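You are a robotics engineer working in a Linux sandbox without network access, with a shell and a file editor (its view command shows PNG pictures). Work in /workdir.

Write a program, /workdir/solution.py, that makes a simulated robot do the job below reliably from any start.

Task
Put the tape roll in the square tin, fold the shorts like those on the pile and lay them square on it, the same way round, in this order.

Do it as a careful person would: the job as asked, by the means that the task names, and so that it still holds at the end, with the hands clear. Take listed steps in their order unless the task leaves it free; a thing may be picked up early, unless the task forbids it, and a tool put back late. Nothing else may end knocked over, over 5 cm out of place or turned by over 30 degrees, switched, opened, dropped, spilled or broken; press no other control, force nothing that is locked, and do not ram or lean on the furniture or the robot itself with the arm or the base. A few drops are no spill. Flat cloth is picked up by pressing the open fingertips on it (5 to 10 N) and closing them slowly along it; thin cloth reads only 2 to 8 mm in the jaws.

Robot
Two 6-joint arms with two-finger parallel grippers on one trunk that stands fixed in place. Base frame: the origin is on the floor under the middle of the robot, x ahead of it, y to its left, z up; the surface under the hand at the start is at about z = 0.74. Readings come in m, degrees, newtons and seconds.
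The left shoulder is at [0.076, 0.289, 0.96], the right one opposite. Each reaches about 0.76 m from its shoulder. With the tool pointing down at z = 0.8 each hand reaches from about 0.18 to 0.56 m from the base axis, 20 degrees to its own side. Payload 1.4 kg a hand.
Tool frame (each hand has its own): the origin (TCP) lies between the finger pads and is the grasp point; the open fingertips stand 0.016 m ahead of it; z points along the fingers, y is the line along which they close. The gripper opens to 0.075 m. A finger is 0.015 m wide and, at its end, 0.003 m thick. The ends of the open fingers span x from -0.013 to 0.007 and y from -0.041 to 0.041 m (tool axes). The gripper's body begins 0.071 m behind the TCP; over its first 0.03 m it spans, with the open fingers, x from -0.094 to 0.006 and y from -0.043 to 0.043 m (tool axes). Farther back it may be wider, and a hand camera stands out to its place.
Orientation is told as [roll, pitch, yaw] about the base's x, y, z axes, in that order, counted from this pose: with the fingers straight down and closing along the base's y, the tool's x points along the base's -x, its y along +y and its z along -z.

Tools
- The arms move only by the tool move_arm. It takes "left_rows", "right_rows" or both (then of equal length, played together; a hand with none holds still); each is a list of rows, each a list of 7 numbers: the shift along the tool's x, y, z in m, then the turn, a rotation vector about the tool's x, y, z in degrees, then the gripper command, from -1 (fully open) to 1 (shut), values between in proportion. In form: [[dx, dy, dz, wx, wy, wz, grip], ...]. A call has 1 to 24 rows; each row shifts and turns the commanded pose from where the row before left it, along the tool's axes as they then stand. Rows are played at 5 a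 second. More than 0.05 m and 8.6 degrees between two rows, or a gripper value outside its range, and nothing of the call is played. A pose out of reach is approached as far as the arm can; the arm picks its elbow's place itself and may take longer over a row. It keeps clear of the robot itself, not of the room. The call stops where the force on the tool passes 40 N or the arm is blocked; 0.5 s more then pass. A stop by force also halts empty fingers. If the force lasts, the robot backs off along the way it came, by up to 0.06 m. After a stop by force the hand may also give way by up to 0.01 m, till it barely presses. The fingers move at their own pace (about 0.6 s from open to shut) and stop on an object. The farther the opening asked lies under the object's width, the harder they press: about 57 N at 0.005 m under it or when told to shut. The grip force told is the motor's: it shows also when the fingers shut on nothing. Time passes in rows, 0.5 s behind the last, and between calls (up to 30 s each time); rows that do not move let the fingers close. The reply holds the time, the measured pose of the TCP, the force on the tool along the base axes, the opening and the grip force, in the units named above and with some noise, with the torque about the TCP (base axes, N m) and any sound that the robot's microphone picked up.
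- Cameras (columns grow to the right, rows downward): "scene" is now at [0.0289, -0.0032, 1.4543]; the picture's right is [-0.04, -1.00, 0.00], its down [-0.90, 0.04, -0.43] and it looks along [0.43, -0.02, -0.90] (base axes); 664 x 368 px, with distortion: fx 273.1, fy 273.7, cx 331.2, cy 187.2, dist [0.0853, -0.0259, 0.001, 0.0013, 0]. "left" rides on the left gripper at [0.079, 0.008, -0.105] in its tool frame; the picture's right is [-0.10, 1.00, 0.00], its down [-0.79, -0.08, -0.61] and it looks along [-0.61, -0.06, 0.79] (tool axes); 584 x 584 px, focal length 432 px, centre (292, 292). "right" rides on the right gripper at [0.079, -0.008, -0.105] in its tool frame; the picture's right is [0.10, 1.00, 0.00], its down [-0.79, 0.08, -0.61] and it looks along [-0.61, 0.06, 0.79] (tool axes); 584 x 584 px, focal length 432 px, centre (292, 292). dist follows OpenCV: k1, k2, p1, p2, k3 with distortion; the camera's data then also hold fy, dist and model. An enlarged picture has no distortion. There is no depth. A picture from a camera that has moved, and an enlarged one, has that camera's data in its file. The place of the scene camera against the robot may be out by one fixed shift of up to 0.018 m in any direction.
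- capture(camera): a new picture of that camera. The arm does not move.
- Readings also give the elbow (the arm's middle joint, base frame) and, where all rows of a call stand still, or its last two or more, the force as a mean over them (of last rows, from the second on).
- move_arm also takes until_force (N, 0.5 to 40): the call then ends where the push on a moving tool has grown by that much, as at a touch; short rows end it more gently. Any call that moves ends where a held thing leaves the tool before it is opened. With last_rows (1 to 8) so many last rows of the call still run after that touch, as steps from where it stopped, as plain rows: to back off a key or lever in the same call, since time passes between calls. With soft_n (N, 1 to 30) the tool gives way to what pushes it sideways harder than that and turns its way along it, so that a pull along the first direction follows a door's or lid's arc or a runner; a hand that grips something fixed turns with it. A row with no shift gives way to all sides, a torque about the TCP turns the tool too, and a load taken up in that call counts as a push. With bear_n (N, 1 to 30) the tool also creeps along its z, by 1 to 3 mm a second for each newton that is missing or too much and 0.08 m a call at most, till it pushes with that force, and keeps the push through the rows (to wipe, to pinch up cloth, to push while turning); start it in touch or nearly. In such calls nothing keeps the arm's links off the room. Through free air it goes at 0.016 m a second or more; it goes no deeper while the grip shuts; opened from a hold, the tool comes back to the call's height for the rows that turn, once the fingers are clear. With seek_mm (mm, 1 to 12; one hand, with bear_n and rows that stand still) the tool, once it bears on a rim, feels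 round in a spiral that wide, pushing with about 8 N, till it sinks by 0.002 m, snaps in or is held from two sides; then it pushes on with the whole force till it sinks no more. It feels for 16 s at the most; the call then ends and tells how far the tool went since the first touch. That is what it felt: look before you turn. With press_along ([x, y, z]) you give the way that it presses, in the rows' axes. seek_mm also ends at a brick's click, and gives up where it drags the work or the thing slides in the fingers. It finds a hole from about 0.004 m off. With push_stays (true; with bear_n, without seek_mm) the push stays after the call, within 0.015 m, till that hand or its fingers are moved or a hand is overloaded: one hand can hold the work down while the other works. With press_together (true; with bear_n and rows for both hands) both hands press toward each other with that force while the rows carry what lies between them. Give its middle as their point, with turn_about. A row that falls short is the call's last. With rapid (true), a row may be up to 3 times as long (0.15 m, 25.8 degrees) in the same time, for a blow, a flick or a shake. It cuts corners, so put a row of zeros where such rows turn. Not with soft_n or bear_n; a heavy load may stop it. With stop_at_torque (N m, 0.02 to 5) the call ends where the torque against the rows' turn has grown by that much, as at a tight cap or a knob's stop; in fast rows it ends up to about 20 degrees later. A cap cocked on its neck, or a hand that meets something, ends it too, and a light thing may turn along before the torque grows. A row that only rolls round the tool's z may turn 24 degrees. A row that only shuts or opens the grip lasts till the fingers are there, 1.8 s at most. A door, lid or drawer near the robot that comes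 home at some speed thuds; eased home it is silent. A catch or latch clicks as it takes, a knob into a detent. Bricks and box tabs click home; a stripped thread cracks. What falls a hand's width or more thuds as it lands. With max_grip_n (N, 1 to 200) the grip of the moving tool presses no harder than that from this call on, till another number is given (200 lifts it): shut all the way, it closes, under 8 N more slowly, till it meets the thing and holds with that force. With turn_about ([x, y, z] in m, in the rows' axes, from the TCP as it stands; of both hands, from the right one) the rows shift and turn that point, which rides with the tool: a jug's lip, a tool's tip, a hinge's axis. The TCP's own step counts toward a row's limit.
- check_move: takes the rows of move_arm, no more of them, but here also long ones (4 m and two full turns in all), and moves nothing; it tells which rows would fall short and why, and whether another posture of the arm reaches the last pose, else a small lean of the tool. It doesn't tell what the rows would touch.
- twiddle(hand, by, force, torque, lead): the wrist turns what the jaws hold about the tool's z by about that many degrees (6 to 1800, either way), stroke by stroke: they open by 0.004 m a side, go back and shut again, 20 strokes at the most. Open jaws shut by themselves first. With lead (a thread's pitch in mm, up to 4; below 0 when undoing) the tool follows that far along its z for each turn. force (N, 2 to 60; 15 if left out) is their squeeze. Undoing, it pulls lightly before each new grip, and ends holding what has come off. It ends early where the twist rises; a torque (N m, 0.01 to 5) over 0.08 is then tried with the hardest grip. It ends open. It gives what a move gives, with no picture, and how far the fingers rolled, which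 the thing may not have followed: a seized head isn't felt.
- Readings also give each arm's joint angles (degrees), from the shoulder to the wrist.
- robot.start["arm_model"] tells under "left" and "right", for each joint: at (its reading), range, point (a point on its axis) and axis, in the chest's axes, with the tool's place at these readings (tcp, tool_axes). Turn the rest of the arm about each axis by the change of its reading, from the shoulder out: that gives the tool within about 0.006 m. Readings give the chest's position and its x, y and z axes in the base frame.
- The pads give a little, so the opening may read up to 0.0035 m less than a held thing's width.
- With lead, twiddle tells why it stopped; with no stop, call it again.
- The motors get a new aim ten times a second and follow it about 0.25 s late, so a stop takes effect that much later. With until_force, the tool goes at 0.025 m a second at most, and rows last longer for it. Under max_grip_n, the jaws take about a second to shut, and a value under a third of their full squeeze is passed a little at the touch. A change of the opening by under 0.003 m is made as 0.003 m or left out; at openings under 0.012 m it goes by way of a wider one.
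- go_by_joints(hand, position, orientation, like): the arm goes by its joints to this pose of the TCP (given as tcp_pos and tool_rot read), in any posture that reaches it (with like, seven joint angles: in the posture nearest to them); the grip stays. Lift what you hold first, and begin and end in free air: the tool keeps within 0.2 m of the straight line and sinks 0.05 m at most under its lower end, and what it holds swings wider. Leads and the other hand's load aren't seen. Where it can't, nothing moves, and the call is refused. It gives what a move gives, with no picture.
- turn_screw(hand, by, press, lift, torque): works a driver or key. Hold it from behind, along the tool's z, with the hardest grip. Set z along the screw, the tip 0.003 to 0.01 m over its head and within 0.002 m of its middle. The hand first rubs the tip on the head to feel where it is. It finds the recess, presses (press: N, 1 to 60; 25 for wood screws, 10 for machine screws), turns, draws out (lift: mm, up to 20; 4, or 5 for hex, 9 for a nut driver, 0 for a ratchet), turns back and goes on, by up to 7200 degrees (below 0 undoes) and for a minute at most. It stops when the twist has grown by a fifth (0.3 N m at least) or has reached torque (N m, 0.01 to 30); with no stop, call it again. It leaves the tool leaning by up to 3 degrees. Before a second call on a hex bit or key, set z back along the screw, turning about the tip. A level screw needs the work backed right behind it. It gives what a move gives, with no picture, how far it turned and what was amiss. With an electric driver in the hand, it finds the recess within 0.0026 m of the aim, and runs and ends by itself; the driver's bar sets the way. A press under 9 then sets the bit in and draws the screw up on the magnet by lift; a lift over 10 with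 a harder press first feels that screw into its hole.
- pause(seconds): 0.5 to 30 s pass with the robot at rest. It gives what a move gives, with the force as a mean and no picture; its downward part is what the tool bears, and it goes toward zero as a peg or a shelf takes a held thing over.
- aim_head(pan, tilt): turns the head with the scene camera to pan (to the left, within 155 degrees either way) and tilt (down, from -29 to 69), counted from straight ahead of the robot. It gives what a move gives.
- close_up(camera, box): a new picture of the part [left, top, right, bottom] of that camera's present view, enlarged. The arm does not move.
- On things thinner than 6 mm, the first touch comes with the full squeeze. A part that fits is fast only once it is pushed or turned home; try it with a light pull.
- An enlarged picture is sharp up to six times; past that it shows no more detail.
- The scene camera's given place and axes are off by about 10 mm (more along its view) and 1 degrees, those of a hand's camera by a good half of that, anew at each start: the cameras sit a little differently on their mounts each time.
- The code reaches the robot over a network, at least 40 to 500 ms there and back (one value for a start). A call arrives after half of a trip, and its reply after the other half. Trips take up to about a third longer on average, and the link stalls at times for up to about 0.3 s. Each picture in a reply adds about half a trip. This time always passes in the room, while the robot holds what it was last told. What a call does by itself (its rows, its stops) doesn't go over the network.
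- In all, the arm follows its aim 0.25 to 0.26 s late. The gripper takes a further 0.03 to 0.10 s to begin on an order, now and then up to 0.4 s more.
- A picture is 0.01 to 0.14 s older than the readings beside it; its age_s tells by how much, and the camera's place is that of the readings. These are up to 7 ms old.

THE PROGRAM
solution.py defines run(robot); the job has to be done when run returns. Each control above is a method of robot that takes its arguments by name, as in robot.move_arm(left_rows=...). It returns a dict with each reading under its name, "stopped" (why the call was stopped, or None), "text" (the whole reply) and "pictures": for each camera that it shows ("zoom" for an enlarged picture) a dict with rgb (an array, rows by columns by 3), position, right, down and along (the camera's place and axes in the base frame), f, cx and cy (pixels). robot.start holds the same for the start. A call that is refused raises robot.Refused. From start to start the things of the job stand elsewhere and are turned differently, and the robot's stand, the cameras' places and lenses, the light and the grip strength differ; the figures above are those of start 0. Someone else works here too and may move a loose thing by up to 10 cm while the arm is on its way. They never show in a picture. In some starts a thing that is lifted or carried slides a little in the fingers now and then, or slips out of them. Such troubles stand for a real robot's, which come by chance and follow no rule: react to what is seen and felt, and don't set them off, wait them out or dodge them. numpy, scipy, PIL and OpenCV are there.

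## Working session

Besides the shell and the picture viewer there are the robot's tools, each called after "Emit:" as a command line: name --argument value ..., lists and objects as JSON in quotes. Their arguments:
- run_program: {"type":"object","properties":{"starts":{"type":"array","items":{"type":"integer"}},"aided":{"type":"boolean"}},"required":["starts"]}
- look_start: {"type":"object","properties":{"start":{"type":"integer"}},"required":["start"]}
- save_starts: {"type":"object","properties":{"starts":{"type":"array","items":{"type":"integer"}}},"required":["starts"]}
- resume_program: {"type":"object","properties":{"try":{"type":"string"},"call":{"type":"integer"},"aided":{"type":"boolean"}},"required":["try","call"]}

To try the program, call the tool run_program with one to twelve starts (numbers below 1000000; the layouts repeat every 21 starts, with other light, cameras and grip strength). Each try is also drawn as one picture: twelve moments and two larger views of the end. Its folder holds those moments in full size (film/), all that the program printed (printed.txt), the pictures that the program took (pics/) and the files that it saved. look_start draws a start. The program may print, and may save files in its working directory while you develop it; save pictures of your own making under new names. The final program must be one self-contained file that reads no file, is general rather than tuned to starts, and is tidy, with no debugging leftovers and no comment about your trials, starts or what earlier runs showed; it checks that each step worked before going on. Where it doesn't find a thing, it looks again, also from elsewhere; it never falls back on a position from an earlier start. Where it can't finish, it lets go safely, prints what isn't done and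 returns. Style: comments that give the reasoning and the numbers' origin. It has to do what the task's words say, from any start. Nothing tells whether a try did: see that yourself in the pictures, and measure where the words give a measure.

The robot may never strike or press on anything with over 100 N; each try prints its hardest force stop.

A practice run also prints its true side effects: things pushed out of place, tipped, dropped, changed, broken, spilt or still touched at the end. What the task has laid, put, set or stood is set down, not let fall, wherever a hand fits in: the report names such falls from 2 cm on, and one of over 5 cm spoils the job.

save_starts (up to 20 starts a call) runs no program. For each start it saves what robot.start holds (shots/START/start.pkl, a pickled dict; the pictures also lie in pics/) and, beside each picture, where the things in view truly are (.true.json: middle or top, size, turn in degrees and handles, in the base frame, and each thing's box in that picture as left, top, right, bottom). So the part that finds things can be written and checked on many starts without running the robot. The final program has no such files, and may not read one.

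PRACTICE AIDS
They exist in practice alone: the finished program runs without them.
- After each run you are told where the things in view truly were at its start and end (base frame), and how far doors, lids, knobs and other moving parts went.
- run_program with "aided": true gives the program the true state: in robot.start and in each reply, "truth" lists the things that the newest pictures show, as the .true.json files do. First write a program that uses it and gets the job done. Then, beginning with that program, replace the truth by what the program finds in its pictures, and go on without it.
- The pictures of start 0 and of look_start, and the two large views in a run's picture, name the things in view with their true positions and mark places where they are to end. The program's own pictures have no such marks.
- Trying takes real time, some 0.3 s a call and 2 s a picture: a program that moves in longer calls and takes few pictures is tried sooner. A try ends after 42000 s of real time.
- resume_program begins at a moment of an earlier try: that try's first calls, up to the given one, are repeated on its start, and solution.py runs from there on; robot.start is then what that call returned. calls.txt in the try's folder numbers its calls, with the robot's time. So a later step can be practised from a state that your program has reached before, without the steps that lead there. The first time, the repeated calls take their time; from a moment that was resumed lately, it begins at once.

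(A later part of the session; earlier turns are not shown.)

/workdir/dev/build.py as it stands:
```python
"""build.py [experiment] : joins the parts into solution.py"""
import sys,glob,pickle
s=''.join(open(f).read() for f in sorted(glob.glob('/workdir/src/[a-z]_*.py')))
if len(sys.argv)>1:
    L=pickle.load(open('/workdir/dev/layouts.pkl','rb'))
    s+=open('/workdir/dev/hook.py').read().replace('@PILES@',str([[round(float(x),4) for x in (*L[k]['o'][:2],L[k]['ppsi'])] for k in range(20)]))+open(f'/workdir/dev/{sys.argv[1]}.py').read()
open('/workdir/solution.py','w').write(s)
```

```bash
cd /workdir && python dev/build.py && ls runs | tail -12 && for d in runs/107_start*; do echo == $d; grep -E "^(folded|up|hands|mid)" $d/log.txt | cut -c1-200; done
```

```text
103_start424
104_start418
105_start418
106_start418
107_start379
107_start381
107_start389
107_start412
107_start417
107_start419
107_start422
107_start424
== runs/107_start379
folded HL(0.5,-31.4,2.3) HR(0.1,-31.9,0.2) WR(48.1,-19.7,0.5) WL(46.5,-16.5,1.3) N(47.3,-0.8,2.6) top 0.785 0.51 w (749,749)
up HL(5.2,-30.6,1.7) HR(1.5,-29.9,0.4) WR(47.0,-19.5,0.5) WL(44.7,-18.2,1.4) N(45.3,-0.7,2.5) top 0.825 0.45 w (70,31)
up HL(7.0,-31.7,1.5) HR(4.6,-30.6,1.0) WR(45.6,-20.5,0.4) WL(43.2,-19.7,1.4) N(44.9,-1.5,2.1) top 0.826 0.42 w (70,65)
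hands -0.22 0 0.12 -0.003 (64,-26) (55,-223)
mid HL(21.4,-29.7,2.3) HR(23.4,-30.8,3.6) WR(30.0,-21.8,0.3) WL(28.4,-21.4,4.6) N(30.7,-3.5,3.6) top 0.836 0.29 w (60,65)
hands -0.22 0 0.12 -0.003 (65,-26) (55,-224)
mid HL(21.1,-30.0,1.7) HR(23.5,-31.0,2.7) WR(30.0,-22.0,0.3) WL(28.4,-21.6,4.3) N(30.6,-3.7,3.4) top 0.834 0.29 w (60,65)
hands -0.22 0.01 0.12 -0.003 (65,-26) (55,-224)
mid HL(21.2,-29.8,1.7) HR(23.5,-31.1,2.4) WR(30.3,-22.1,0.3) WL(28.5,-21.7,4.3) N(30.7,-3.9,3.4) top 0.833 0.29 w (60,65)
hands -0.22 -0.01 0.12 -0.005 (64,-27) (54,-225)
mid HL(20.6,-31.0,2.0) HR(23.3,-31.6,3.0) WR(30.3,-22.3,0.3) WL(28.7,-21.8,4.1) N(30.7,-3.7,3.0) top 0.831 0.29 w (60,65)
hands 0.1 0 0.12 -0.002 (63,-25) (56,-224)
mid HL(22.0,-28.6,1.6) HR(24.2,-29.9,2.3) WR(30.4,-21.7,0.3) WL(28.7,-21.3,4.2) N(30.6,-3.2,3.0) top 0.828 0.29 w (60,62)
== runs/107_start381
folded HL(-0.5,-32.3,1.4) HR(0.2,-31.8,0.2) WR(48.0,-19.7,0.4) WL(46.8,-19.8,1.3) N(47.5,-1.5,2.6) top 0.772 0.51 w (746,749)
up HL(4.2,-30.4,2.5) HR(3.3,-31.5,0.3) WR(45.6,-20.0,0.4) WL(44.0,-20.4,1.4) N(44.7,-2.0,2.9) top 0.824 0.43 w (74,80)
hands -0.22 0 0.12 0.001 (62,-29) (55,-221)
mid HL(21.3,-27.9,2.5) HR(23.9,-27.8,3.5) WR(30.5,-18.2,0.4) WL(28.7,-19.9,3.0) N(31.2,-1.3,4.2) top 0.829 0.3 w (58,70)
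hands -0.22 0 0.12 0.002 (61,-28) (56,-220)
mid HL(22.1,-27.0,2.4) HR(24.5,-27.1,3.8) WR(30.7,-17.4,0.4) WL(28.9,-19.4,3.0) N(31.1,-0.7,4.0) top 0.826 0.3 w (58,61)
hands -0.22 0.01 0.12 0.002 (61,-28) (56,-220)
mid HL(22.2,-26.7,2.3) HR(24.6,-27.1,3.6) WR(30.6,-17.7,0.4) WL(28.8,-19.6,3.1) N(31.1,-1.1,4.1) top 0.829 0.29 w (58,61)
hands -0.22 -0.01 0.12 0.002 (59,-29) (55,-221)
mid HL(21.7,-27.4,2.4) HR(24.2,-27.5,3.8) WR(30.6,-17.8,0.4) WL(28.8,-19.7,3.1) N(31.0,-1.0,4.2) top 0.824 0.3 w (58,61)
hands 0.1 0 0.12 0.001 (62,-29) (57,-220)
mid HL(23.0,-25.6,2.6) HR(25.2,-26.1,4.1) WR(30.9,-17.6,0.4) WL(28.9,-19.8,2.8) N(31.3,-1.0,3.6) top 0.825 0.29 w (58,61)
== runs/107_start389
folded HL(0.2,-31.4,1.9) HR(0.2,-31.8,0.1) WR(47.9,-19.5,0.5) WL(46.9,-18.6,1.2) N(47.5,-0.6,2.1) top 0.772 0.51 w (747,750)
up HL(3.6,-30.8,2.0) HR(2.3,-31.2,0.3) WR(45.0,-19.6,0.5) WL(43.5,-19.1,1.7) N(44.3,-0.8,2.2) top 0.818 0.44 w (65,70)
hands -0.22 0 0.12 -0.002 (65,-25) (55,-235)
mid HL(22.1,-30.6,0.7) HR(24.3,-30.8,1.2) WR(30.3,-20.3,0.7) WL(29.6,-20.1,3.9) N(30.6,-2.2,4.5) top 0.825 0.29 w (60,55)
hands -0.22 0 0.12 -0.003 (64,-25) (54,-235)
mid HL(22.1,-30.7,0.8) HR(24.2,-31.2,1.5) WR(30.3,-20.4,0.7) WL(29.6,-20.2,4.0) N(30.5,-2.2,4.5) top 0.823 0.29 w (60,55)
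hands -0.22 0.01 0.12 -0.003 (64,-25) (55,-235)
mid HL(22.3,-30.4,0.8) HR(24.2,-31.1,1.4) WR(30.3,-20.4,0.6) WL(29.6,-20.2,3.9) N(30.5,-2.2,4.4) top 0.823 0.29 w (60,55)
hands -0.22 -0.01 0.12 -0.004 (64,-25) (55,-236)
mid HL(22.0,-31.0,0.9) HR(24.1,-31.5,1.7) WR(30.6,-20.1,0.5) WL(29.5,-20.0,3.7) N(30.4,-1.8,4.5) top 0.824 0.29 w (60,55)
hands 0.1 0 0.12 0.0 (64,-24) (55,-234)
mid HL(22.6,-29.6,1.1) HR(24.6,-30.4,1.7) WR(30.4,-20.1,0.6) WL(29.5,-20.0,3.9) N(30.3,-1.9,4.5) top 0.826 0.29 w (60,55)
== runs/107_start412
folded HL(-0.4,-30.2,1.8) HR(0.2,-31.9,0.2) WR(48.0,-19.5,0.5) WL(46.9,-18.4,1.5) N(47.5,-0.3,1.7) top 0.771 0.51 w (751,751)
up HL(4.5,-30.4,1.6) HR(3.1,-31.2,0.7) WR(46.1,-18.9,0.6) WL(43.8,-18.7,1.8) N(44.5,-0.2,2.2) top 0.818 0.44 w (59,49)
hands -0.22 0 0.124 -0.003 (66,-24) (58,-226)
mid HL(20.8,-31.7,2.6) HR(24.0,-31.5,2.3) WR(31.5,-19.2,0.4) WL(28.5,-21.2,4.3) N(30.9,-2.9,5.0) top 0.819 0.3 w (50,43)
hands -0.22 0 0.124 -0.006 (68,-26) (59,-227)
mid HL(20.7,-32.0,2.4) HR(24.2,-32.1,2.3) WR(31.9,-19.7,0.5) WL(28.8,-21.9,4.3) N(31.1,-3.3,4.4) top 0.814 0.3 w (50,41)
hands -0.22 0.01 0.124 -0.004 (65,-22) (59,-225)
mid HL(20.8,-31.1,2.5) HR(24.2,-31.8,3.0) WR(31.6,-19.4,0.6) WL(28.4,-21.4,4.4) N(30.7,-3.1,4.9) top 0.818 0.3 w (50,41)
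hands -0.22 -0.01 0.124 -0.005 (68,-25) (59,-227)
mid HL(20.5,-32.0,2.4) HR(24.1,-31.9,2.5) WR(31.6,-19.7,0.5) WL(28.7,-21.7,4.4) N(30.9,-3.8,4.7) top 0.821 0.3 w (49,41)
hands 0.1 0 0.124 0.0 (66,-24) (59,-226)
mid HL(20.8,-28.2,3.3) HR(23.8,-30.7,0.8) WR(31.6,-19.2,0.5) WL(28.7,-21.4,4.5) N(30.6,-3.3,4.8) top 0.828 0.29 w (49,41)
== runs/107_start417
folded HL(0.8,-30.9,2.7) HR(0.4,-31.7,0.2) WR(47.5,-18.8,0.6) WL(46.9,-18.4,1.6) N(47.2,-0.1,1.7) top 0.769 0.51 w (748,750)
up HL(3.9,-28.6,3.6) HR(1.1,-30.5,0.4) WR(46.3,-17.7,0.7) WL(44.3,-18.1,2.0) N(44.1,0.4,2.6) top 0.822 0.45 w (67,31)
up HL(8.1,-31.3,2.7) HR(3.9,-31.2,1.0) WR(44.8,-18.8,0.6) WL(42.4,-20.1,1.6) N(43.7,-1.3,2.8) top 0.831 0.42 w (67,67)
hands -0.22 0 0.12 -0.003 (63,-26) (54,-219)
mid HL(18.2,-31.2,3.3) HR(22.1,-30.8,1.7) WR(30.4,-17.0,1.0) WL(28.1,-18.7,4.8) N(28.7,0.2,5.7) top 0.832 0.31 w (62,62)
hands -0.22 0 0.12 -0.004 (64,-25) (54,-220)
mid HL(18.4,-31.3,3.2) HR(22.2,-31.3,1.9) WR(30.6,-17.4,0.6) WL(28.1,-18.9,4.9) N(28.9,-0.3,5.7) top 0.829 0.31 w (62,62)
hands -0.22 0.01 0.12 -0.001 (63,-24) (53,-218)
mid HL(18.3,-31.2,3.3) HR(22.2,-30.7,1.7) WR(30.6,-17.4,0.8) WL(28.0,-18.9,4.9) N(28.9,-0.4,5.7) top 0.83 0.31 w (59,62)
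hands -0.22 -0.01 0.12 -0.007 (66,-25) (53,-220)
mid HL(18.1,-31.9,2.9) HR(22.0,-32.2,2.1) WR(30.6,-17.8,0.4) WL(28.3,-19.2,4.8) N(29.2,-0.5,5.5) top 0.825 0.31 w (50,62)
hands 0.1 0 0.12 0.001 (66,-24) (54,-219)
mid HL(19.1,-29.8,3.3) HR(22.6,-30.6,1.6) WR(30.7,-17.3,0.4) WL(28.2,-18.9,4.9) N(29.0,-0.2,5.5) top 0.83 0.31 w (48,62)
== runs/107_start419
folded HL(-0.3,-31.9,2.2) HR(0.1,-31.9,0.2) WR(48.1,-19.7,0.3) WL(46.6,-20.2,1.1) N(47.3,-2.0,3.0) top 0.774 0.51 w (750,750)
up HL(3.7,-30.7,2.3) HR(3.6,-31.8,0.7) WR(46.3,-19.5,0.4) WL(44.0,-21.0,1.1) N(45.1,-2.7,3.2) top 0.819 0.44 w (60,42)
hands -0.22 0 0.134 0.007 (63,-25) (55,-225)
mid HL(22.3,-27.8,2.1) HR(23.2,-29.0,4.1) WR(32.3,-14.4,0.3) WL(30.0,-17.3,2.7) N(30.4,1.6,5.0) top 0.825 0.31 w (43,40)
hands -0.22 0 0.134 0.009 (63,-25) (56,-226)
mid HL(22.4,-27.5,2.4) HR(23.6,-28.6,3.9) WR(32.5,-14.4,0.3) WL(30.1,-17.2,2.8) N(30.4,1.5,5.1) top 0.824 0.3 w (43,40)
hands -0.22 0.01 0.134 0.007 (63,-24) (55,-225)
mid HL(22.3,-27.5,2.4) HR(23.3,-29.1,4.4) WR(32.5,-14.7,0.4) WL(30.0,-17.6,2.9) N(30.5,1.0,5.2) top 0.823 0.3 w (43,40)
hands -0.22 -0.01 0.134 0.006 (63,-24) (55,-225)
mid HL(22.5,-27.5,2.5) HR(23.1,-29.3,5.1) WR(32.6,-14.5,0.3) WL(30.1,-17.5,2.7) N(30.4,1.4,5.0) top 0.824 0.31 w (43,40)
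hands 0.1 0 0.134 0.008 (63,-22) (55,-224)
mid HL(22.7,-25.5,3.1) HR(23.3,-28.4,3.2) WR(32.5,-14.5,0.3) WL(29.9,-17.5,2.8) N(30.4,1.2,5.0) top 0.825 0.3 w (43,40)
== runs/107_start422
folded HL(0.4,-29.2,2.6) HR(0.2,-31.8,0.2) WR(47.7,-19.2,0.6) WL(47.2,-17.2,1.6) N(47.4,0.3,0.9) top 0.77 0.51 w (748,750)
up HL(3.6,-28.6,2.6) HR(3.3,-30.9,0.4) WR(45.0,-20.2,0.7) WL(43.9,-18.4,1.9) N(44.9,-0.6,1.1) top 0.819 0.43 w (82,67)
hands -0.22 0 0.132 -0.006 (65,-22) (56,-240)
mid HL(20.2,-30.7,1.6) HR(22.7,-29.5,2.0) WR(30.3,-20.8,0.8) WL(28.8,-19.5,4.2) N(30.6,-1.9,3.4) top 0.825 0.3 w (84,49)
hands -0.22 0 0.132 -0.006 (65,-22) (57,-241)
mid HL(20.5,-30.5,1.6) HR(22.9,-29.4,2.1) WR(30.4,-20.7,1.0) WL(28.8,-19.5,4.3) N(30.5,-1.8,3.2) top 0.825 0.3 w (83,49)
hands -0.22 0.01 0.132 -0.006 (63,-22) (57,-241)
mid HL(20.5,-30.1,1.5) HR(22.8,-29.7,1.9) WR(30.1,-21.1,1.0) WL(28.7,-19.7,4.5) N(30.4,-2.2,3.2) top 0.824 0.3 w (83,48)
hands -0.22 -0.01 0.132 -0.008 (64,-22) (57,-241)
mid HL(20.3,-30.8,1.8) HR(22.8,-29.7,2.3) WR(30.3,-20.9,0.8) WL(28.8,-19.6,4.4) N(30.3,-1.8,2.9) top 0.826 0.3 w (83,47)
hands 0.1 0 0.132 -0.005 (64,-22) (57,-241)
mid HL(20.6,-29.3,1.6) HR(23.0,-29.0,1.9) WR(30.1,-21.2,0.8) WL(28.8,-19.6,4.6) N(30.3,-2.1,3.0) top 0.825 0.29 w (83,47)
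== runs/107_start424
folded HL(0.9,-29.9,3.0) HR(0.1,-31.8,0.3) WR(48.0,-19.7,0.4) WL(47.3,-17.8,1.5) N(47.6,-0.1,1.4) top 0.771 0.52 w (749,749)
up HL(4.4,-28.5,2.7) HR(1.2,-30.0,0.4) WR(46.6,-19.2,0.5) WL(44.7,-18.0,1.9) N(45.0,-0.0,1.9) top 0.822 0.45 w (68,46)
up HL(8.2,-27.8,3.2) HR(3.4,-30.5,1.2) WR(45.2,-20.4,0.4) WL(42.8,-19.9,1.8) N(44.7,-1.5,2.1) top 0.823 0.42 w (68,68)
hands -0.22 0 0.115 0.0 (62,-33) (55,-229)
mid HL(18.9,-27.1,3.4) HR(22.4,-31.6,0.2) WR(30.0,-21.9,1.4) WL(27.7,-21.9,5.2) N(30.2,-3.8,4.9) top 0.842 0.3 w (65,65)
hands -0.22 0 0.115 0.0 (61,-33) (54,-229)
mid HL(17.8,-27.4,3.4) HR(22.6,-31.2,0.2) WR(29.6,-22.0,0.4) WL(27.8,-22.0,4.0) N(30.2,-3.8,4.0) top 0.833 0.29 w (61,65)
hands -0.22 0.01 0.115 -0.002 (63,-33) (53,-229)
mid HL(18.4,-26.9,3.4) HR(22.3,-31.9,0.1) WR(29.4,-22.6,0.4) WL(27.6,-22.6,4.0) N(30.5,-4.6,3.7) top 0.836 0.29 w (49,65)
hands -0.22 -0.01 0.115 -0.001 (62,-34) (53,-230)
mid HL(17.9,-27.2,3.4) HR(22.2,-32.8,0.2) WR(29.7,-22.6,0.3) WL(27.8,-22.4,3.9) N(30.3,-4.1,3.6) top 0.833 0.29 w (49,65)
hands 0.1 0 0.115 None (63,-31) (53,-227)
mid HL(18.0,-24.1,3.4) HR(22.7,-31.6,0.2) WR(29.9,-22.0,0.3) WL(27.6,-22.6,3.3) N(30.6,-4.2,3.3) top 0.836 0.29 w (49,65)
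```

```bash
cd /workdir && cat src/d_job.py
```

```text
# ------------------------------------------------------------------- the job

VIEWS = [(0, 60), (0, 52), (-15, 62), (15, 62), (-30, 55)]  # the head's pan and tilt; the first shows the whole table
FLAT, HALVED, PILED = (0.003, 0.007), (0.004, 0.010), (0.007, 0.026)  # heights between which cloth edges lie
WAIST = 0.195  # the breadth of the folded waistband
PILE_TOP = TABLE + 0.032  # two pairs, each 0.016 thick
# From the waist edge to the fingertips; the cloth in the jaws makes up the pile's depth of 0.278.
# The slight slant turns the legs outward, since they draw in while they hang.
SEAT = {"left": 0.228, "right": 0.233}
SETBACK = {"left": 0.015, "right": 0.005}  # from the pile's near edge to where the fingertips let go
# A hand's camera and the corners of its body, from its fingertips and in the tool's axes.
HAND_CORNERS = np.array([(0.082, 0, -0.121), *product((-0.091, 0.009), (-0.043, 0.043), [-0.087])])
EMPTY = 0.001  # the most that shut jaws read with nothing in them
ONE_PLY, TWO_PLIES = 0.0015, 0.0028  # the least that the jaws read on a ridge of this cloth, and on two

# The hands' way, a row for each point: (ahead of where they land, up from the pile). The hanging shorts are
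# a pendulum of 0.8 s, or four rows: one stroke back and one forward swing them out ahead, and brought down
# just then, they land stretched out. The way ends high enough for the soft arms to sag and overshoot by 0.04.
SWING = [(-0.03, 0.32), (-0.125, 0.3), (-0.22, 0.32), (-0.09, 0.28), (0, 0.32), (0, 0.18), (0, 0.067)]
STROKE = -min(SWING)[0]
NEAREST = 0.33  # closer to the robot than this, the left wrist would meet the right arm


def overhang(point, R):
    """How far a hand would reach back over the robot's plate, which blinds its camera and stops its body."""
    return max(0, PLATE + 0.012 - point[0] - (HAND_CORNERS @ R[0]).min())


def clearance(point, tin):
    """How far a point lies outside the tin's rim; below 0 inside."""
    middle, heading = tin
    return np.max(abs(np.array(axes(heading)) @ (point - middle))) - 0.055


class Job:
    def __init__(self, robot):
        self.robot, self.arms = robot, Arms(robot)
        self.views, self.head = list(VIEWS), None
        self.mount = {h: np.zeros(3) for h in SIDE}
        self.scene_error = 0.0, np.zeros(3)  # the scene camera's true rise, and its turn in its own axes
        self.misread = {}  # the shift and turn from each hand's reading to its true pose, at its last sighting
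        self.rest = {}  # where each hand could put down what it holds
        self.shorts = None  # their frame as they lay flat; the right leg stays there through the first fold

    def retried(self, step, times=3):
        """Runs a step that begins with a fresh look; after a failure it looks from another angle."""
        for _ in range(times - 1):
            try:
                return step()
            except Failed:
                self.withdraw()
                self.views.append(self.views.pop(0))
        return step()

    def withdraw(self):
        """Puts down whatever the hands still hold, and clears the table."""
        aim = self.arms.aim
        holding = {h: pose for h, pose in self.rest.items() if aim[h][2] == 0 and self.arms.width(h) > ONE_PLY}
        if holding:
            high = {h: max(p[2] + 0.065, aim[h][0][2]) for h, (p, _) in holding.items()}  # over the rim despite sag
            self.arms.go({h: (at(aim[h][0], high[h]), aim[h][1], 0) for h in holding}, cloth=True)
            self.arms.go({h: (at(p, high[h]), R, 0) for h, (p, R) in holding.items()}, cloth=True)
            self.arms.go({h: (p, R, 0) for h, (p, R) in holding.items()}, step=0.015, cloth=True)
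        self.arms.grip(SIDE, 0.06, max_grip_n=200)
        for hand in SIDE:
            self.arms.shift([hand], max(0, TABLE + 0.1 - aim[hand][0][2]) * Z, step=0.03)
        self.arms.park()

    # ---- looking

    def scene_picture(self):
        pic = self.robot.capture(camera="scene")["pictures"]["scene"]
        rise, turn = self.scene_error
        return moved(pic, rise * Z, turn @ camera_axes(pic), pic["position"])

    def search(self, what, finder, by_hand=False):
        """Clears the view and turns the head till finder makes something of its picture.

        The right hand can also look along the strip of table that the plate hides from the head.
        """
        self.arms.park()
        for _ in VIEWS:
            if self.head != self.views[0]:
                self.head = self.views[0]
                self.robot.aim_head(pan=self.head[0], tilt=self.head[1])
            found = finder(self.scene_picture())
            if found is not None:
                return found
            self.views.append(self.views.pop(0))
        for y, heading in ((-0.42, 80), (-0.12, -70)) if by_hand else ():
            self.approach({"right": (np.array([0.25, y, 0.92]), tool(heading), OPEN)}, -0.02 * Z)
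            found = finder(self.hand_picture("right"))
            if found is not None:
                return found
        raise Failed(f"can't see {what}")

    def garments(self, levels):
        """The shorts, with their edges at these heights, and the pile."""
        def finder(pic):
            low, high = cloths(pic, *levels), cloths(pic, *PILED)
            if len(low) < 2 or len(high) < 2:
                return None
            return max(low, key=lambda c: c.area), min(high, key=lambda c: c.area)

        return self.search("the shorts and the pile lying apart", finder)

    def hand_picture(self, hand):
        pic = self.robot.capture(camera=hand)["pictures"][hand]
        point, R = self.arms.pose(hand)
        pic = moved(pic, R @ self.mount[hand])
        return {**pic, "free": free_view(pic, point, R, self.arms.width(hand))}

    def approach(self, goals, way):
        """Comes to the waypoints along the same last stretch each time, so that friction and play repeat."""
        starts = {h: (p - way, R, opening) for h, (p, R, opening) in goals.items()}
        if not self.arms.travel(starts) and not all(self.arms.travel({h: starts[h]}) for h in starts):
            raise Failed("an arm is blocked")
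        self.arms.go(goals, step=0.02)

    def sight(self, poses, offsets, way, garments, opening=OPEN):
        """The commands that bring the hands truly to these poses, found by looking from this far off them."""
        views = {h: p + offsets[h] for h, (p, _) in poses.items()}
        shifts, turns = {h: np.zeros(3) for h in poses}, {h: np.eye(3) for h in poses}
        for attempt in range(6):
            for h in views:
                views[h][0] += overhang(views[h], poses[h][1])
            self.approach({h: (p + shifts[h], turns[h] @ poses[h][1], opening) for h, p in views.items()}, way)
            for h in list(views):
                pic, read = self.hand_picture(h), self.arms.pose(h)
                true = locate(pic, *read, garments)
                if true is None:
                    views[h] = views[h] - 0.03 * pic["along"]  # stand back for a wider view
                    continue
                point, R, _ = self.arms.aim[h]
                shifts[h], turns[h] = point - true[0], R @ true[1].T
                self.misread[h] = true[0] - read[0], Rotation.from_matrix(true[1] @ read[1].T).as_rotvec()
                if norm(views[h] - true[0]) < 0.014 + 0.003 * attempt:  # so small a step leaves only a few mm
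                    del views[h]
            if not views:
                return {h: (p + shifts[h], turns[h] @ R) for h, (p, R) in poses.items()}
        raise Failed("the hand cameras don't show the cloth where the scene camera saw it")

    def resight(self, hand, pile):
        """The true place of a hand that holds the shorts over the pile, whose near edge shows behind them."""
        pic, (point, R), (shift, turn) = self.hand_picture(hand), self.arms.pose(hand), self.misread[hand]
        pic, point, R = moved(pic, shift, turn, point), point + shift, Rotation.from_rotvec(turn).as_matrix() @ R
        pic["free"] &= (on_table(pic) - point) @ pile.u < 0.05
        true = locate(pic, point, R, [pile.cloth], likely=(0.015, 0.012, 0.004, 0.02, 0.02, 0.03))
        return point if true is None else true[0]

    def check_cameras(self):
        """Measures how the scene camera sits, and the hands' cameras with the fingers over the legs' plain cloth."""
        shorts, rise, turn = fit_pattern(self.garments(FLAT)[0])
        self.scene_error = self.scene_error[0] + rise, self.scene_error[1] + camera_axes(shorts.cloth.view.pic) @ turn
        hands = list(SIDE)
        for u in (-0.33, -0.38, -0.3):
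            points = {h: shorts.point(u, 0.2 * SIDE[h], TABLE + 0.04) for h in hands}
            self.approach({h: (p, leaned(h, [p], tool(bearing(h, p))), OPEN) for h, p in points.items()}, -0.04 * Z)
            for hand in points:
                error = mount_error(self.hand_picture(hand), *self.arms.pose(hand))
                if error is not None:
                    self.mount[hand] = error
                    hands.remove(hand)
            if not hands:
                return

    # ---- the tape

    def stow_tape(self):
        """Picks and places the roll till the scene camera shows it in the tin."""
        def finder(pic):
            """Plate and fingers may hide either, so each may come from another picture of the same search."""
            found = {"tape": find_tape(pic), "tin": find_tin(pic, 0.42, high=(0.9, 0.4))}
            seen.update({name: place for name, place in found.items() if place is not None})
            return (seen["tape"], seen["tin"], cloths(pic, *FLAT)) if len(seen) == 2 else None

        for _ in range(8):
            seen = {}
            tape, tin, garments = self.search("the tape roll and the tin", finder, by_hand=True)
            if clearance(tape, tin) < -0.02:  # its radius, less the camera's error
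                return
            if self.pick_tape(tape, tin, garments):
                self.place_tape(tin)
            if not self.holds_tape():
                self.rest = {}  # shut fingers that went down again would catch in the roll's core
            self.withdraw()
        raise Failed("the tape roll won't go into the tin")

    def centre_over(self, finder, within, offset=0.0):
        """Steers the right hand over what finder sees in its camera, or that far off it; False if it sees nothing."""
        for attempt in range(6):
            point = self.arms.pose("right")[0]
            pic = self.hand_picture("right")
            place = finder(pic, low=point - 0.18, high=point + 0.18)
            error = -0.04 * pic["along"] if place is None else at(place + offset - point, 0)  # back for a wider view
            share = 0.6 if attempt else 1  # a full step back would overshoot by the joints' play
            if point[2] > TABLE + 0.09 and place is None or not self.arms.shift(["right"], share * error, step=0.02):
                break
            if norm(error) < within + 0.001 * attempt:
                return True
        return False

    def lower_to(self, z, aside=0.0):
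        """Lowers the right hand slowly and tells whether it got down, or stands on the roll or the rim."""
        self.arms.shift(["right"], (z - self.arms.pose("right")[0][2]) * Z + aside, step=0.008)
        if self.arms.pose("right")[0][2] > z + 0.006:  # at long reach, the joints' friction holds it up by 0.01 or more
            self.arms.shift(["right"], -0.008 * Z)
        return self.arms.pose("right")[0][2] < z + 0.014

    def holds_tape(self):
        """Jaws that have missed or lost the roll shut all the way, and till they are there they press on nothing."""
        return self.arms.width("right") > 0.015 and self.arms.reply["right_finger_force"] > 5

    def pick_tape(self, tape, tin, garments):
        """Takes the roll by its outside, and tells whether the jaws hold it."""
        # One lean that reaches both roll and tin keeps the roll level all the way.
        low = at(tape, TABLE)
        as_far = at(base("right") + norm((tin[0] - base("right"))[:2]) * axes(bearing("right", tape))[0], TABLE)

        def room(R):
            """Fingers clear of tin and cloth and level with each other; the hand leans in only to clear the plate.

            The plate counts most for the fingers, since the arm won't bring them within 0.022 of it.
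            """
            fingers = tape + np.outer([-0.04, 0.04], R[:, 1])
            gaps = [clearance(f, tin) - 0.015 for f in fingers] + [g.distance(fingers).min() for g in garments]
            cramped = max(overhang(tape, R), overhang(tin[0], R)) + 3 * max(0, PLATE + 0.022 - fingers[:, 0].min())
            return min(0.03, *gaps) - OPEN * abs(R[2, 1]) - 3 * cramped

        grips = []
        for lean, roll in product((0, 10, 18), sorted(range(-75, 91, 15), key=abs)):
            with suppress(Failed):
                grips.append((lean, leaned("right", [low, as_far], tool(bearing("right", tape) + roll, -lean))))
        R = first(sorted(grips, key=lambda grip: 0.001 * grip[0] - room(grip[1])), "the tape roll")[1]
        # The hand hovers 0.01 clear of the plate; only low down is there room for the fingers beneath its edge.
        offset = overhang(tape - [0.01, 0, 0], R) * axes(0)[0]
        self.approach({"right": (at(tape + offset, TABLE + 0.055), R, OPEN)}, -0.04 * Z)
        # The open fingers clear the roll by 0.012 a side; half of that is allowed.
        if not (self.centre_over(find_tape, 0.006, offset) and self.lower_to(TABLE + 0.002, -offset)):
            return False
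        self.arms.grip(["right"], 0, max_grip_n=30)  # firm, yet gentle on the card core
        self.rest = {"right": self.arms.aim["right"][:2]}
        return self.holds_tape()

    def place_tape(self, tin):
        """Brings the roll to rest in the tin, unless it slips out or the tin isn't there."""
        def tin_middle(pic, **region):
            found = find_tin(pic, 0.13, **region)  # the roll and the fingers hide half of the rim
            return found and found[0]

        start, R, _ = self.arms.aim["right"]
        start = start + [overhang(start, R), 0, 0]  # the lift leads out from under the plate
        over = at(tin[0], TABLE + 0.05)  # just clear of the rim, so that a slip is no great fall
        # The fingers have the most room to open along a diagonal of the tin.
        swing = bearing("right", over) - bearing("right", start)
        diagonal = swing + (tin[1] - heading_of(R[:, 1]) - swing) % 90 - 45
        turns = [a for a in (diagonal, swing, 0) if a == swing or reaches("right", at(over, TABLE), rot(Z, a) @ R)]
        Q = min((rot(Z, a) @ R for a in turns), key=lambda Q: overhang(over, Q))
        self.arms.go({"right": (at(start, over[2]), R, 0)}, step=0.015)
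        if not self.holds_tape():
            return
        over[2] += over[2] - self.arms.pose("right")[0][2]  # the arm sags
        self.arms.go({"right": (at(start, over[2]), R, 0)})
        if not self.holds_tape() or not self.arms.go({"right": (over, Q, 0)}, step=0.025):
< truncated lines 267-322 >
...ft", [end - 0.06 * shorts.v], rot(shorts.v, overhang(end - 0.03 * shorts.u, R) / 0.004) @ R)
        # Ten degrees of added lean, be it ahead or across, land the leg 0.009 farther ahead.
        end -= 0.05 * (Q - R)[:, 2] @ (shorts.u - shorts.v) * shorts.u
        way, offset = -0.04 * (shorts.v + Z), {"left": 0.04 * Z - 0.028 * shorts.u}
        end, Q = self.sight({"left": (end, Q)}, offset, way, garments)["left"]  # later the held cloth hides it
        start, R = self.sight({"left": (start, R)}, offset, way, garments)["left"]
        for attempt in range(4):
            hold = {"left": (start - 0.005 * attempt * shorts.v, R)}
            self.hover(hold, way, 0.05)
            bite = self.pinch(hold, 0.05, {"left": 10 + 2 * attempt})["left"]
            if self.arms.width("left") > ONE_PLY:
                break
            self.unpinch({"left": start}, 0.05)
        else:
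            raise Failed("the fingers don't get hold of the left leg")

        # A bite that lies farther in than planned has to end as much farther in on the other side.
        deeper = (start - bite[0]) @ shorts.v * shorts.v
        start, end = start - deeper, end + deeper
        # A low stroke rolls the fold along instead of lifting the other leg.
        stroke = [(start + t * (end - start) + 0.03 * np.sin(np.pi * t) * shorts.u +
                   (0.03 + 0.035 * min(1, 5 * t, 5 - 5 * t)) * Z, slerp(R, Q, t * t), 0) for t in np.linspace(0, 1, 19)]
        stroke.append((end + 0.01 * Z, Q, 0))
        if not self.arms.play({"left": stroke}, cloth=True) or self.arms.width("left") < EMPTY:
            raise Failed("the left leg slipped out of the fingers")
        # The edge stands up in the jaws; the inner finger wipes it down on its way out.
        sweep = [(0, 0.01), (0.015, 0.01), (0.03, 0.01), (0.045, 0.01), (0.055, 0.013), (0.055, 0.05), (0.05, 0.09)]
        self.arms.play({"left": [(end - s * shorts.v + z * Z, Q, 0.03) for s, z in sweep]}, cloth=True)
        if shorts.coordinates(self.garments(HALVED)[0].outline)[1].max() > 0.04:
            raise Failed("the left half of the shorts didn't come over")

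    def fold_line(self, halved, pile):
        """The hands' poses at the two ends of the second fold's line: where they bite, and where they let go."""
        shorts = self.shorts
        fold, seam = shorts.crossings(halved, -0.23, 0.02).max(), shorts.crossings(halved, -0.26).min()
        holds, ends = {}, {}
        # One hand holds beside the crotch's slit, the other near the side seam.
        for h, v in (("left", fold - 0.04), ("right", seam + 0.028)):
            p, shut = shorts.point(-SEAT[h] - OPEN / 2, v), shorts.point(-SEAT[h], v)
            # The first fold stands up as the shorts hang, and so is aimed a little past the pile's.
            end = pile.point(SETBACK[h], 0.015 + v - fold, PILE_TOP)
            # The hands close along the legs and lean in from the sides, by 26 degrees to keep their bodies
            # apart. An arm that has to reach across to the pile would twist the cloth there, so its hand
            # leans more: up to 38 degrees, at which its camera still clears the table.
            least = int(np.clip(SIDE[h] * (pile.heading - bearing(h, end)) - 14, 26, 38))
            # Fingers that land askew crease the cloth on a slant and leave a pucker, so a lean comes before a yaw.
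            stances = product(range(0, 46, 5), range(least, 39))
            # The near finger is tilted down: only under load does it take the lower leg along.
            grips = [rot(shorts.v, -2) @ tool(shorts.heading - SIDE[h] * (90 - yaw), lean) for yaw, lean in stances]
            # The elbow straightens only as far as it must; the scene camera may also see the place 0.02 too far off.
            R = first((R for limit in FAR + np.linspace(0, 0.02, 5) for R in grips
                       if reaches(h, p, R, limit) and reaches(h, *yawed(h, shut, R), limit)), "the shorts' middle")
            # Jaws that had to bite askew come down square, or they would hold their corner up.
            holds[h], ends[h] = (p, R), (end, rot(Z, pile.heading - heading_of(SIDE[h] * R[:, 1])) @ R)
        return holds, ends

    def take_up(self):
        """Takes hold of the second fold's line. Gives the pile, and the hands' true poses at the end of the lay."""
        shorts = self.shorts
        halved, pile = self.garments(HALVED)
        garments = with_hems(halved, shorts), pile
        pile = pile_frame(pile)
        holds, ends = self.fold_line(garments[0], pile)

        # The empty hands sight the pile first: later the shorts hang in front of their cameras.
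        offsets = {h: 0.012 * pile.u + 0.045 * SIDE[h] * pile.v + 0.05 * Z for h in SIDE}
        self.sight({h: (p, pitched(h, p + 0.02 * pile.u, R, pile.v, 55)) for h, (p, R) in ends.items()},
                   offsets, -0.04 * (pile.u + Z), garments, 0)
        at_pile = dict(self.misread)
        self.arms.shift(SIDE, 0.06 * Z)
        offsets = {h: 0.04 * SIDE[h] * shorts.v - 0.085 * shorts.u + 0.06 * Z for h in SIDE}  # to see the hems too
        way = 0.03 * shorts.v - 0.04 * Z
        holds = self.sight(holds, offsets, way, garments)
        self.misread = at_pile

        self.hover(holds, way, OPEN)
        bites = self.pinch_both_legs(holds)
        return pile, {h: (p + (bites[h] - holds[h][0]) @ shorts.v * pile.v, R) for h, (p, R) in ends.items()}

    def pinch_both_legs(self, holds):
        """Bites and lifts a little till both hands have both plies, and gives the points where they took them."""
        u, v = self.shorts.u, self.shorts.v
        # To take the lower leg along needs a harder press than one ply, most of all at the open side.
        forces = {"left": 22, "right": 26}
        # The upper ply slides under a moving finger. The far finger stays put, to keep the waist flush.
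        slide = OPEN / 2 * u
        thin = list(SIDE)
        # A bite that fails leaves a ridge and draws the edge in, so the next ones lie beside it and farther in.
        for beyond, inward in ((0, 0), (0.003, 0.008), (-0.002, 0.014), (0.009, 0.012)):
            bites = {h: (holds[h][0] + beyond * u - inward * SIDE[h] * v, holds[h][1]) for h in thin}
            for h, (_, Q) in self.pinch(bites, OPEN, forces, slide).items():
                # The drag of a loaded near finger tips the hand by about 7 degrees; a next bite makes up for less.
                p, R = holds[h]
                holds[h] = p, rot(v, R @ turn_between(R, Q) @ v - 7) @ R
            low = dict(self.arms.aim)
            self.arms.shift(SIDE, 0.06 * Z, step=0.025, cloth=True)
            # On the left the crotch seam carries the lower leg along; on the right only the jaws do.
            missed = fringe(self.hand_picture("right"), self.arms.pose("right")[0]) > 95  # 0.03 at the fingertips
            thin = [h for h in SIDE if self.arms.width(h) < TWO_PLIES or h == "right" and missed]
            if not thin:
                return {h: low[h][0] for h in SIDE}
            self.arms.go(low, step=0.02, cloth=True)
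            self.unpinch({h: holds[h][0] + beyond * u for h in thin}, OPEN)
        raise Failed("the fingers don't get hold of both legs")

    def lay_on_pile(self):
        """Lifts the shorts by the fold line, lands them across the pile's far edge and draws them back smooth."""
        pile, ends = self.retried(self.take_up)
        # From each hand's true place to its command, which also draws the fold line taut.
        offsets = {h: 0.008 * SIDE[h] * pile.v - self.misread[h][0] for h in SIDE}

        def poses(ahead, height, leftward=0.0):
            """The fingers point forward, along the cloth, as far as the grippers' bodies clear the pile."""
            points = {h: p + ahead * pile.u + leftward * pile.v + height * Z + offsets[h] for h, (p, _) in ends.items()}
            pitch = np.interp(height, [0.02, 0.12], [55, 70])
            return {h: (p, pitched(h, p, ends[h][1], pile.v, pitch), 0) for h, p in points.items()}

        def swing(far):
            """The swing that lands this far out, if the arms reach it.

            Landing a little to the right and drawing left pulls out the legs' corners.
            """
            scale = min(1, (pile.origin[0] + far - NEAREST) / STROKE)
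            with suppress(Failed):
                return [poses(far + scale * ahead, up, -0.22 * far) for ahead, up in SWING]

        # A drag of 0.12 smooths the cloth, and one of over 0.155 would take the pile along. At full stretch
        # the left hand twists the cloth, so the last of the reach is used only for a short drag or a short stroke.
        reach = first(filter(swing, np.arange(0.155, 0, -0.005)), "the pile")
        far = min(reach, max(np.clip(reach - 0.015, 0.05, 0.12), NEAREST + STROKE - pile.origin[0]))
        short = min(0.05, far - 0.015)  # where the drag halts for a look, so a bad landing can be done again
        for _ in range(4):
            self.swing_down(swing(far))
            for h in SIDE:  # the arms sag
                offsets[h][2] = (self.arms.aim[h][0] - self.arms.pose(h)[0] - self.misread[h][0])[2]
            self.arms.go(poses(far - 0.015, 0.038, -0.22 * far), step=0.015, cloth=True)
            self.arms.go(poses(max(far - 0.035, short), 0.036), step=0.015, cloth=True)
            self.arms.go(poses(short, 0.026), step=0.015, cloth=True)
            aside = self.side_offset(pile)
            if aside is not None:
                break

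        # Sliding cloth follows the hands sideways as a whole, with some slack; the fold has to stay over the pile too.
        to_go = np.mean([(p - self.arms.pose(h)[0] - self.misread[h][0]) @ pile.v for h, (p, _) in ends.items()])
        trim = 0.0 if aside is None else np.clip(-1.2 * aside - 0.7 * to_go, -0.015, 0.007)
        # The soft arms trail their commands; the last stretches make up for that, but keep the fold line taut.
        for (ahead, height), onward in pairwise([(short, 0.026), (0.4 * short, 0.022), (0, 0.018)]):
            lag = {h: p + ahead * pile.u + trim * pile.v + height * Z - self.resight(h, pile)
                   for h, (p, _) in ends.items()}
            apart = min(0, (lag["left"] - lag["right"]) @ pile.v / 2)
            for h in SIDE:
                offsets[h] += lag[h] - SIDE[h] * apart * pile.v
            self.arms.go(poses(*onward), step=0.01, cloth=True)
        # The jaws open only a little, so as not to dig into the pile, and back off along the fingers.
        self.arms.grip(SIDE, 0.025)
        self.arms.play({h: [(p + s * (Z - R[:, 2]), R, opening) for s in (0.01, 0.024, 0.04, 0.07)]
                        for h, (p, R, opening) in self.arms.aim.items()}, cloth=True)
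        if aside is None:
            raise Failed("the shorts won't land stretched out")
        self.check_stack(pile)

    def swing_down(self, swing):
        """Lifts the shorts clear of the table, carries them to the start of the swing and lands them."""
        carry, down = {}, {}
        for h in SIDE:
            # A row that turned by 25 degrees would be cut in two and go at half the speed, so the hand
            # keeps one attitude where it can, and else keeps near to that at the top of the swing.
            points, attitudes, _ = map(list, zip(*(waypoints[h] for waypoints in swing)))
            kept = attitudes[-2]
            attitudes[:-2] = [kept if reaches(h, p, kept) else Q for p, Q in zip(points, attitudes[:-2])]
            for i, j in chain(pairwise(range(len(swing))[-3::-1]), pairwise((-3, -2, -1))):
                turn = norm(turn_between(attitudes[i], attitudes[j]))
                attitudes[j] = slerp(attitudes[i], attitudes[j], 21 / max(21, turn))
            start, *down[h] = [(p, R, 0) for p, R in zip(points, attitudes)]
            (p, R, _), (q, Q, _) = self.arms.aim[h], start
            # Up first, to clear the tin and the pile; then across, slowing down so that the shorts hang still.
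            carry[h] = [(at(p + (q - p) * t ** 2.5, p[2] + (q[2] - p[2]) * min(1, 1.6 * t)),
                         slerp(R, Q, min(1, 1.4 * t)), 0) for t in np.sin(np.linspace(0, np.pi / 2, 19)[1:])]
        if not self.arms.play(carry, cloth=True):
            raise Failed("an arm is blocked")
        if min(self.arms.width(h) for h in SIDE) < EMPTY:
            raise Failed("the shorts slipped out of the fingers")
        self.robot.pause(seconds=0.5)
        self.rest = {h: waypoint[:2] for h, waypoint in swing[-1].items()}
        self.arms.play(down, cloth=True, rapid=True)

    def side_offset(self, pile):
        """How far left of the pile's the shorts' waist and hem lie between them, or None if they landed in a heap.

        Stretched out and 0.05 short of their place, they show beyond the pile's waist edge.
        """
        def cloth_across(u, right):
            line = np.arange(right, 0.07, CELL)
            pixels = project(pic, [pile.point(u, v, PILE_TOP) for v in line])
            return line[map_coordinates(blue(pic["rgb"]), pixels.T[::-1], order=0) > 0]

        pic = self.scene_picture()
        along, across = pile.coordinates(pile.cloth.outline)
        band = cloth_across(along[abs(across + WAIST / 2) < 0.04].max() + 0.003, -0.07 - WAIST)
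        if len(band) * CELL < 0.8 * WAIST:
            return None
        waist = band.mean() + WAIST / 2
        # The pile is widest 0.17 from its near edge. A hem that is flush with it lies higher, and seems 0.005 out.
        hem = cloth_across(0.17, across.min() - 0.06).min(initial=across.min()) - across.min() + 0.005
        # The waist follows the hands more closely than the hem; off to the right, it is still over the pile.
        return 0.6 * max(waist, waist / 2) + 0.4 * hem

    def check_stack(self, pile):
        """All the cloth in view has to lie in one stack, within 0.025 of the pile's edges."""
        stacks = self.search("the pile", lambda pic: cloths(pic, PILED[0], 0.055) or None)
        # The drag may have taken the pile along; 0.05 is as far as a thing may be out of place.
        slid = np.clip(-min(pile.coordinates(s.outline)[0].min() for s in stacks), 0, 0.05)
        over = max(np.percentile(pile.cloth.distance(s.outline + slid * pile.u), 95) for s in stacks)
        if over > 0.025:
            raise Failed(f"the shorts stand out past the pile by {100 * over:.0f} cm")


def run(robot):
    job = Job(robot)
    steps = {"put the tape roll in the tin": job.stow_tape,
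             "fold one leg of the shorts over the other": lambda: job.retried(job.fold_in_half, 4),
             "fold the shorts across and lay them square on the pile": job.lay_on_pile}
    try:
        job.retried(job.check_cameras)
        for name in list(steps):
            steps[name]()
            del steps[name]
    except (Failed, robot.Refused) as reason:
        with suppress(robot.Refused):
            job.withdraw()
        print(f"Not done: {'; '.join(steps)}. Reason: {reason}")
```

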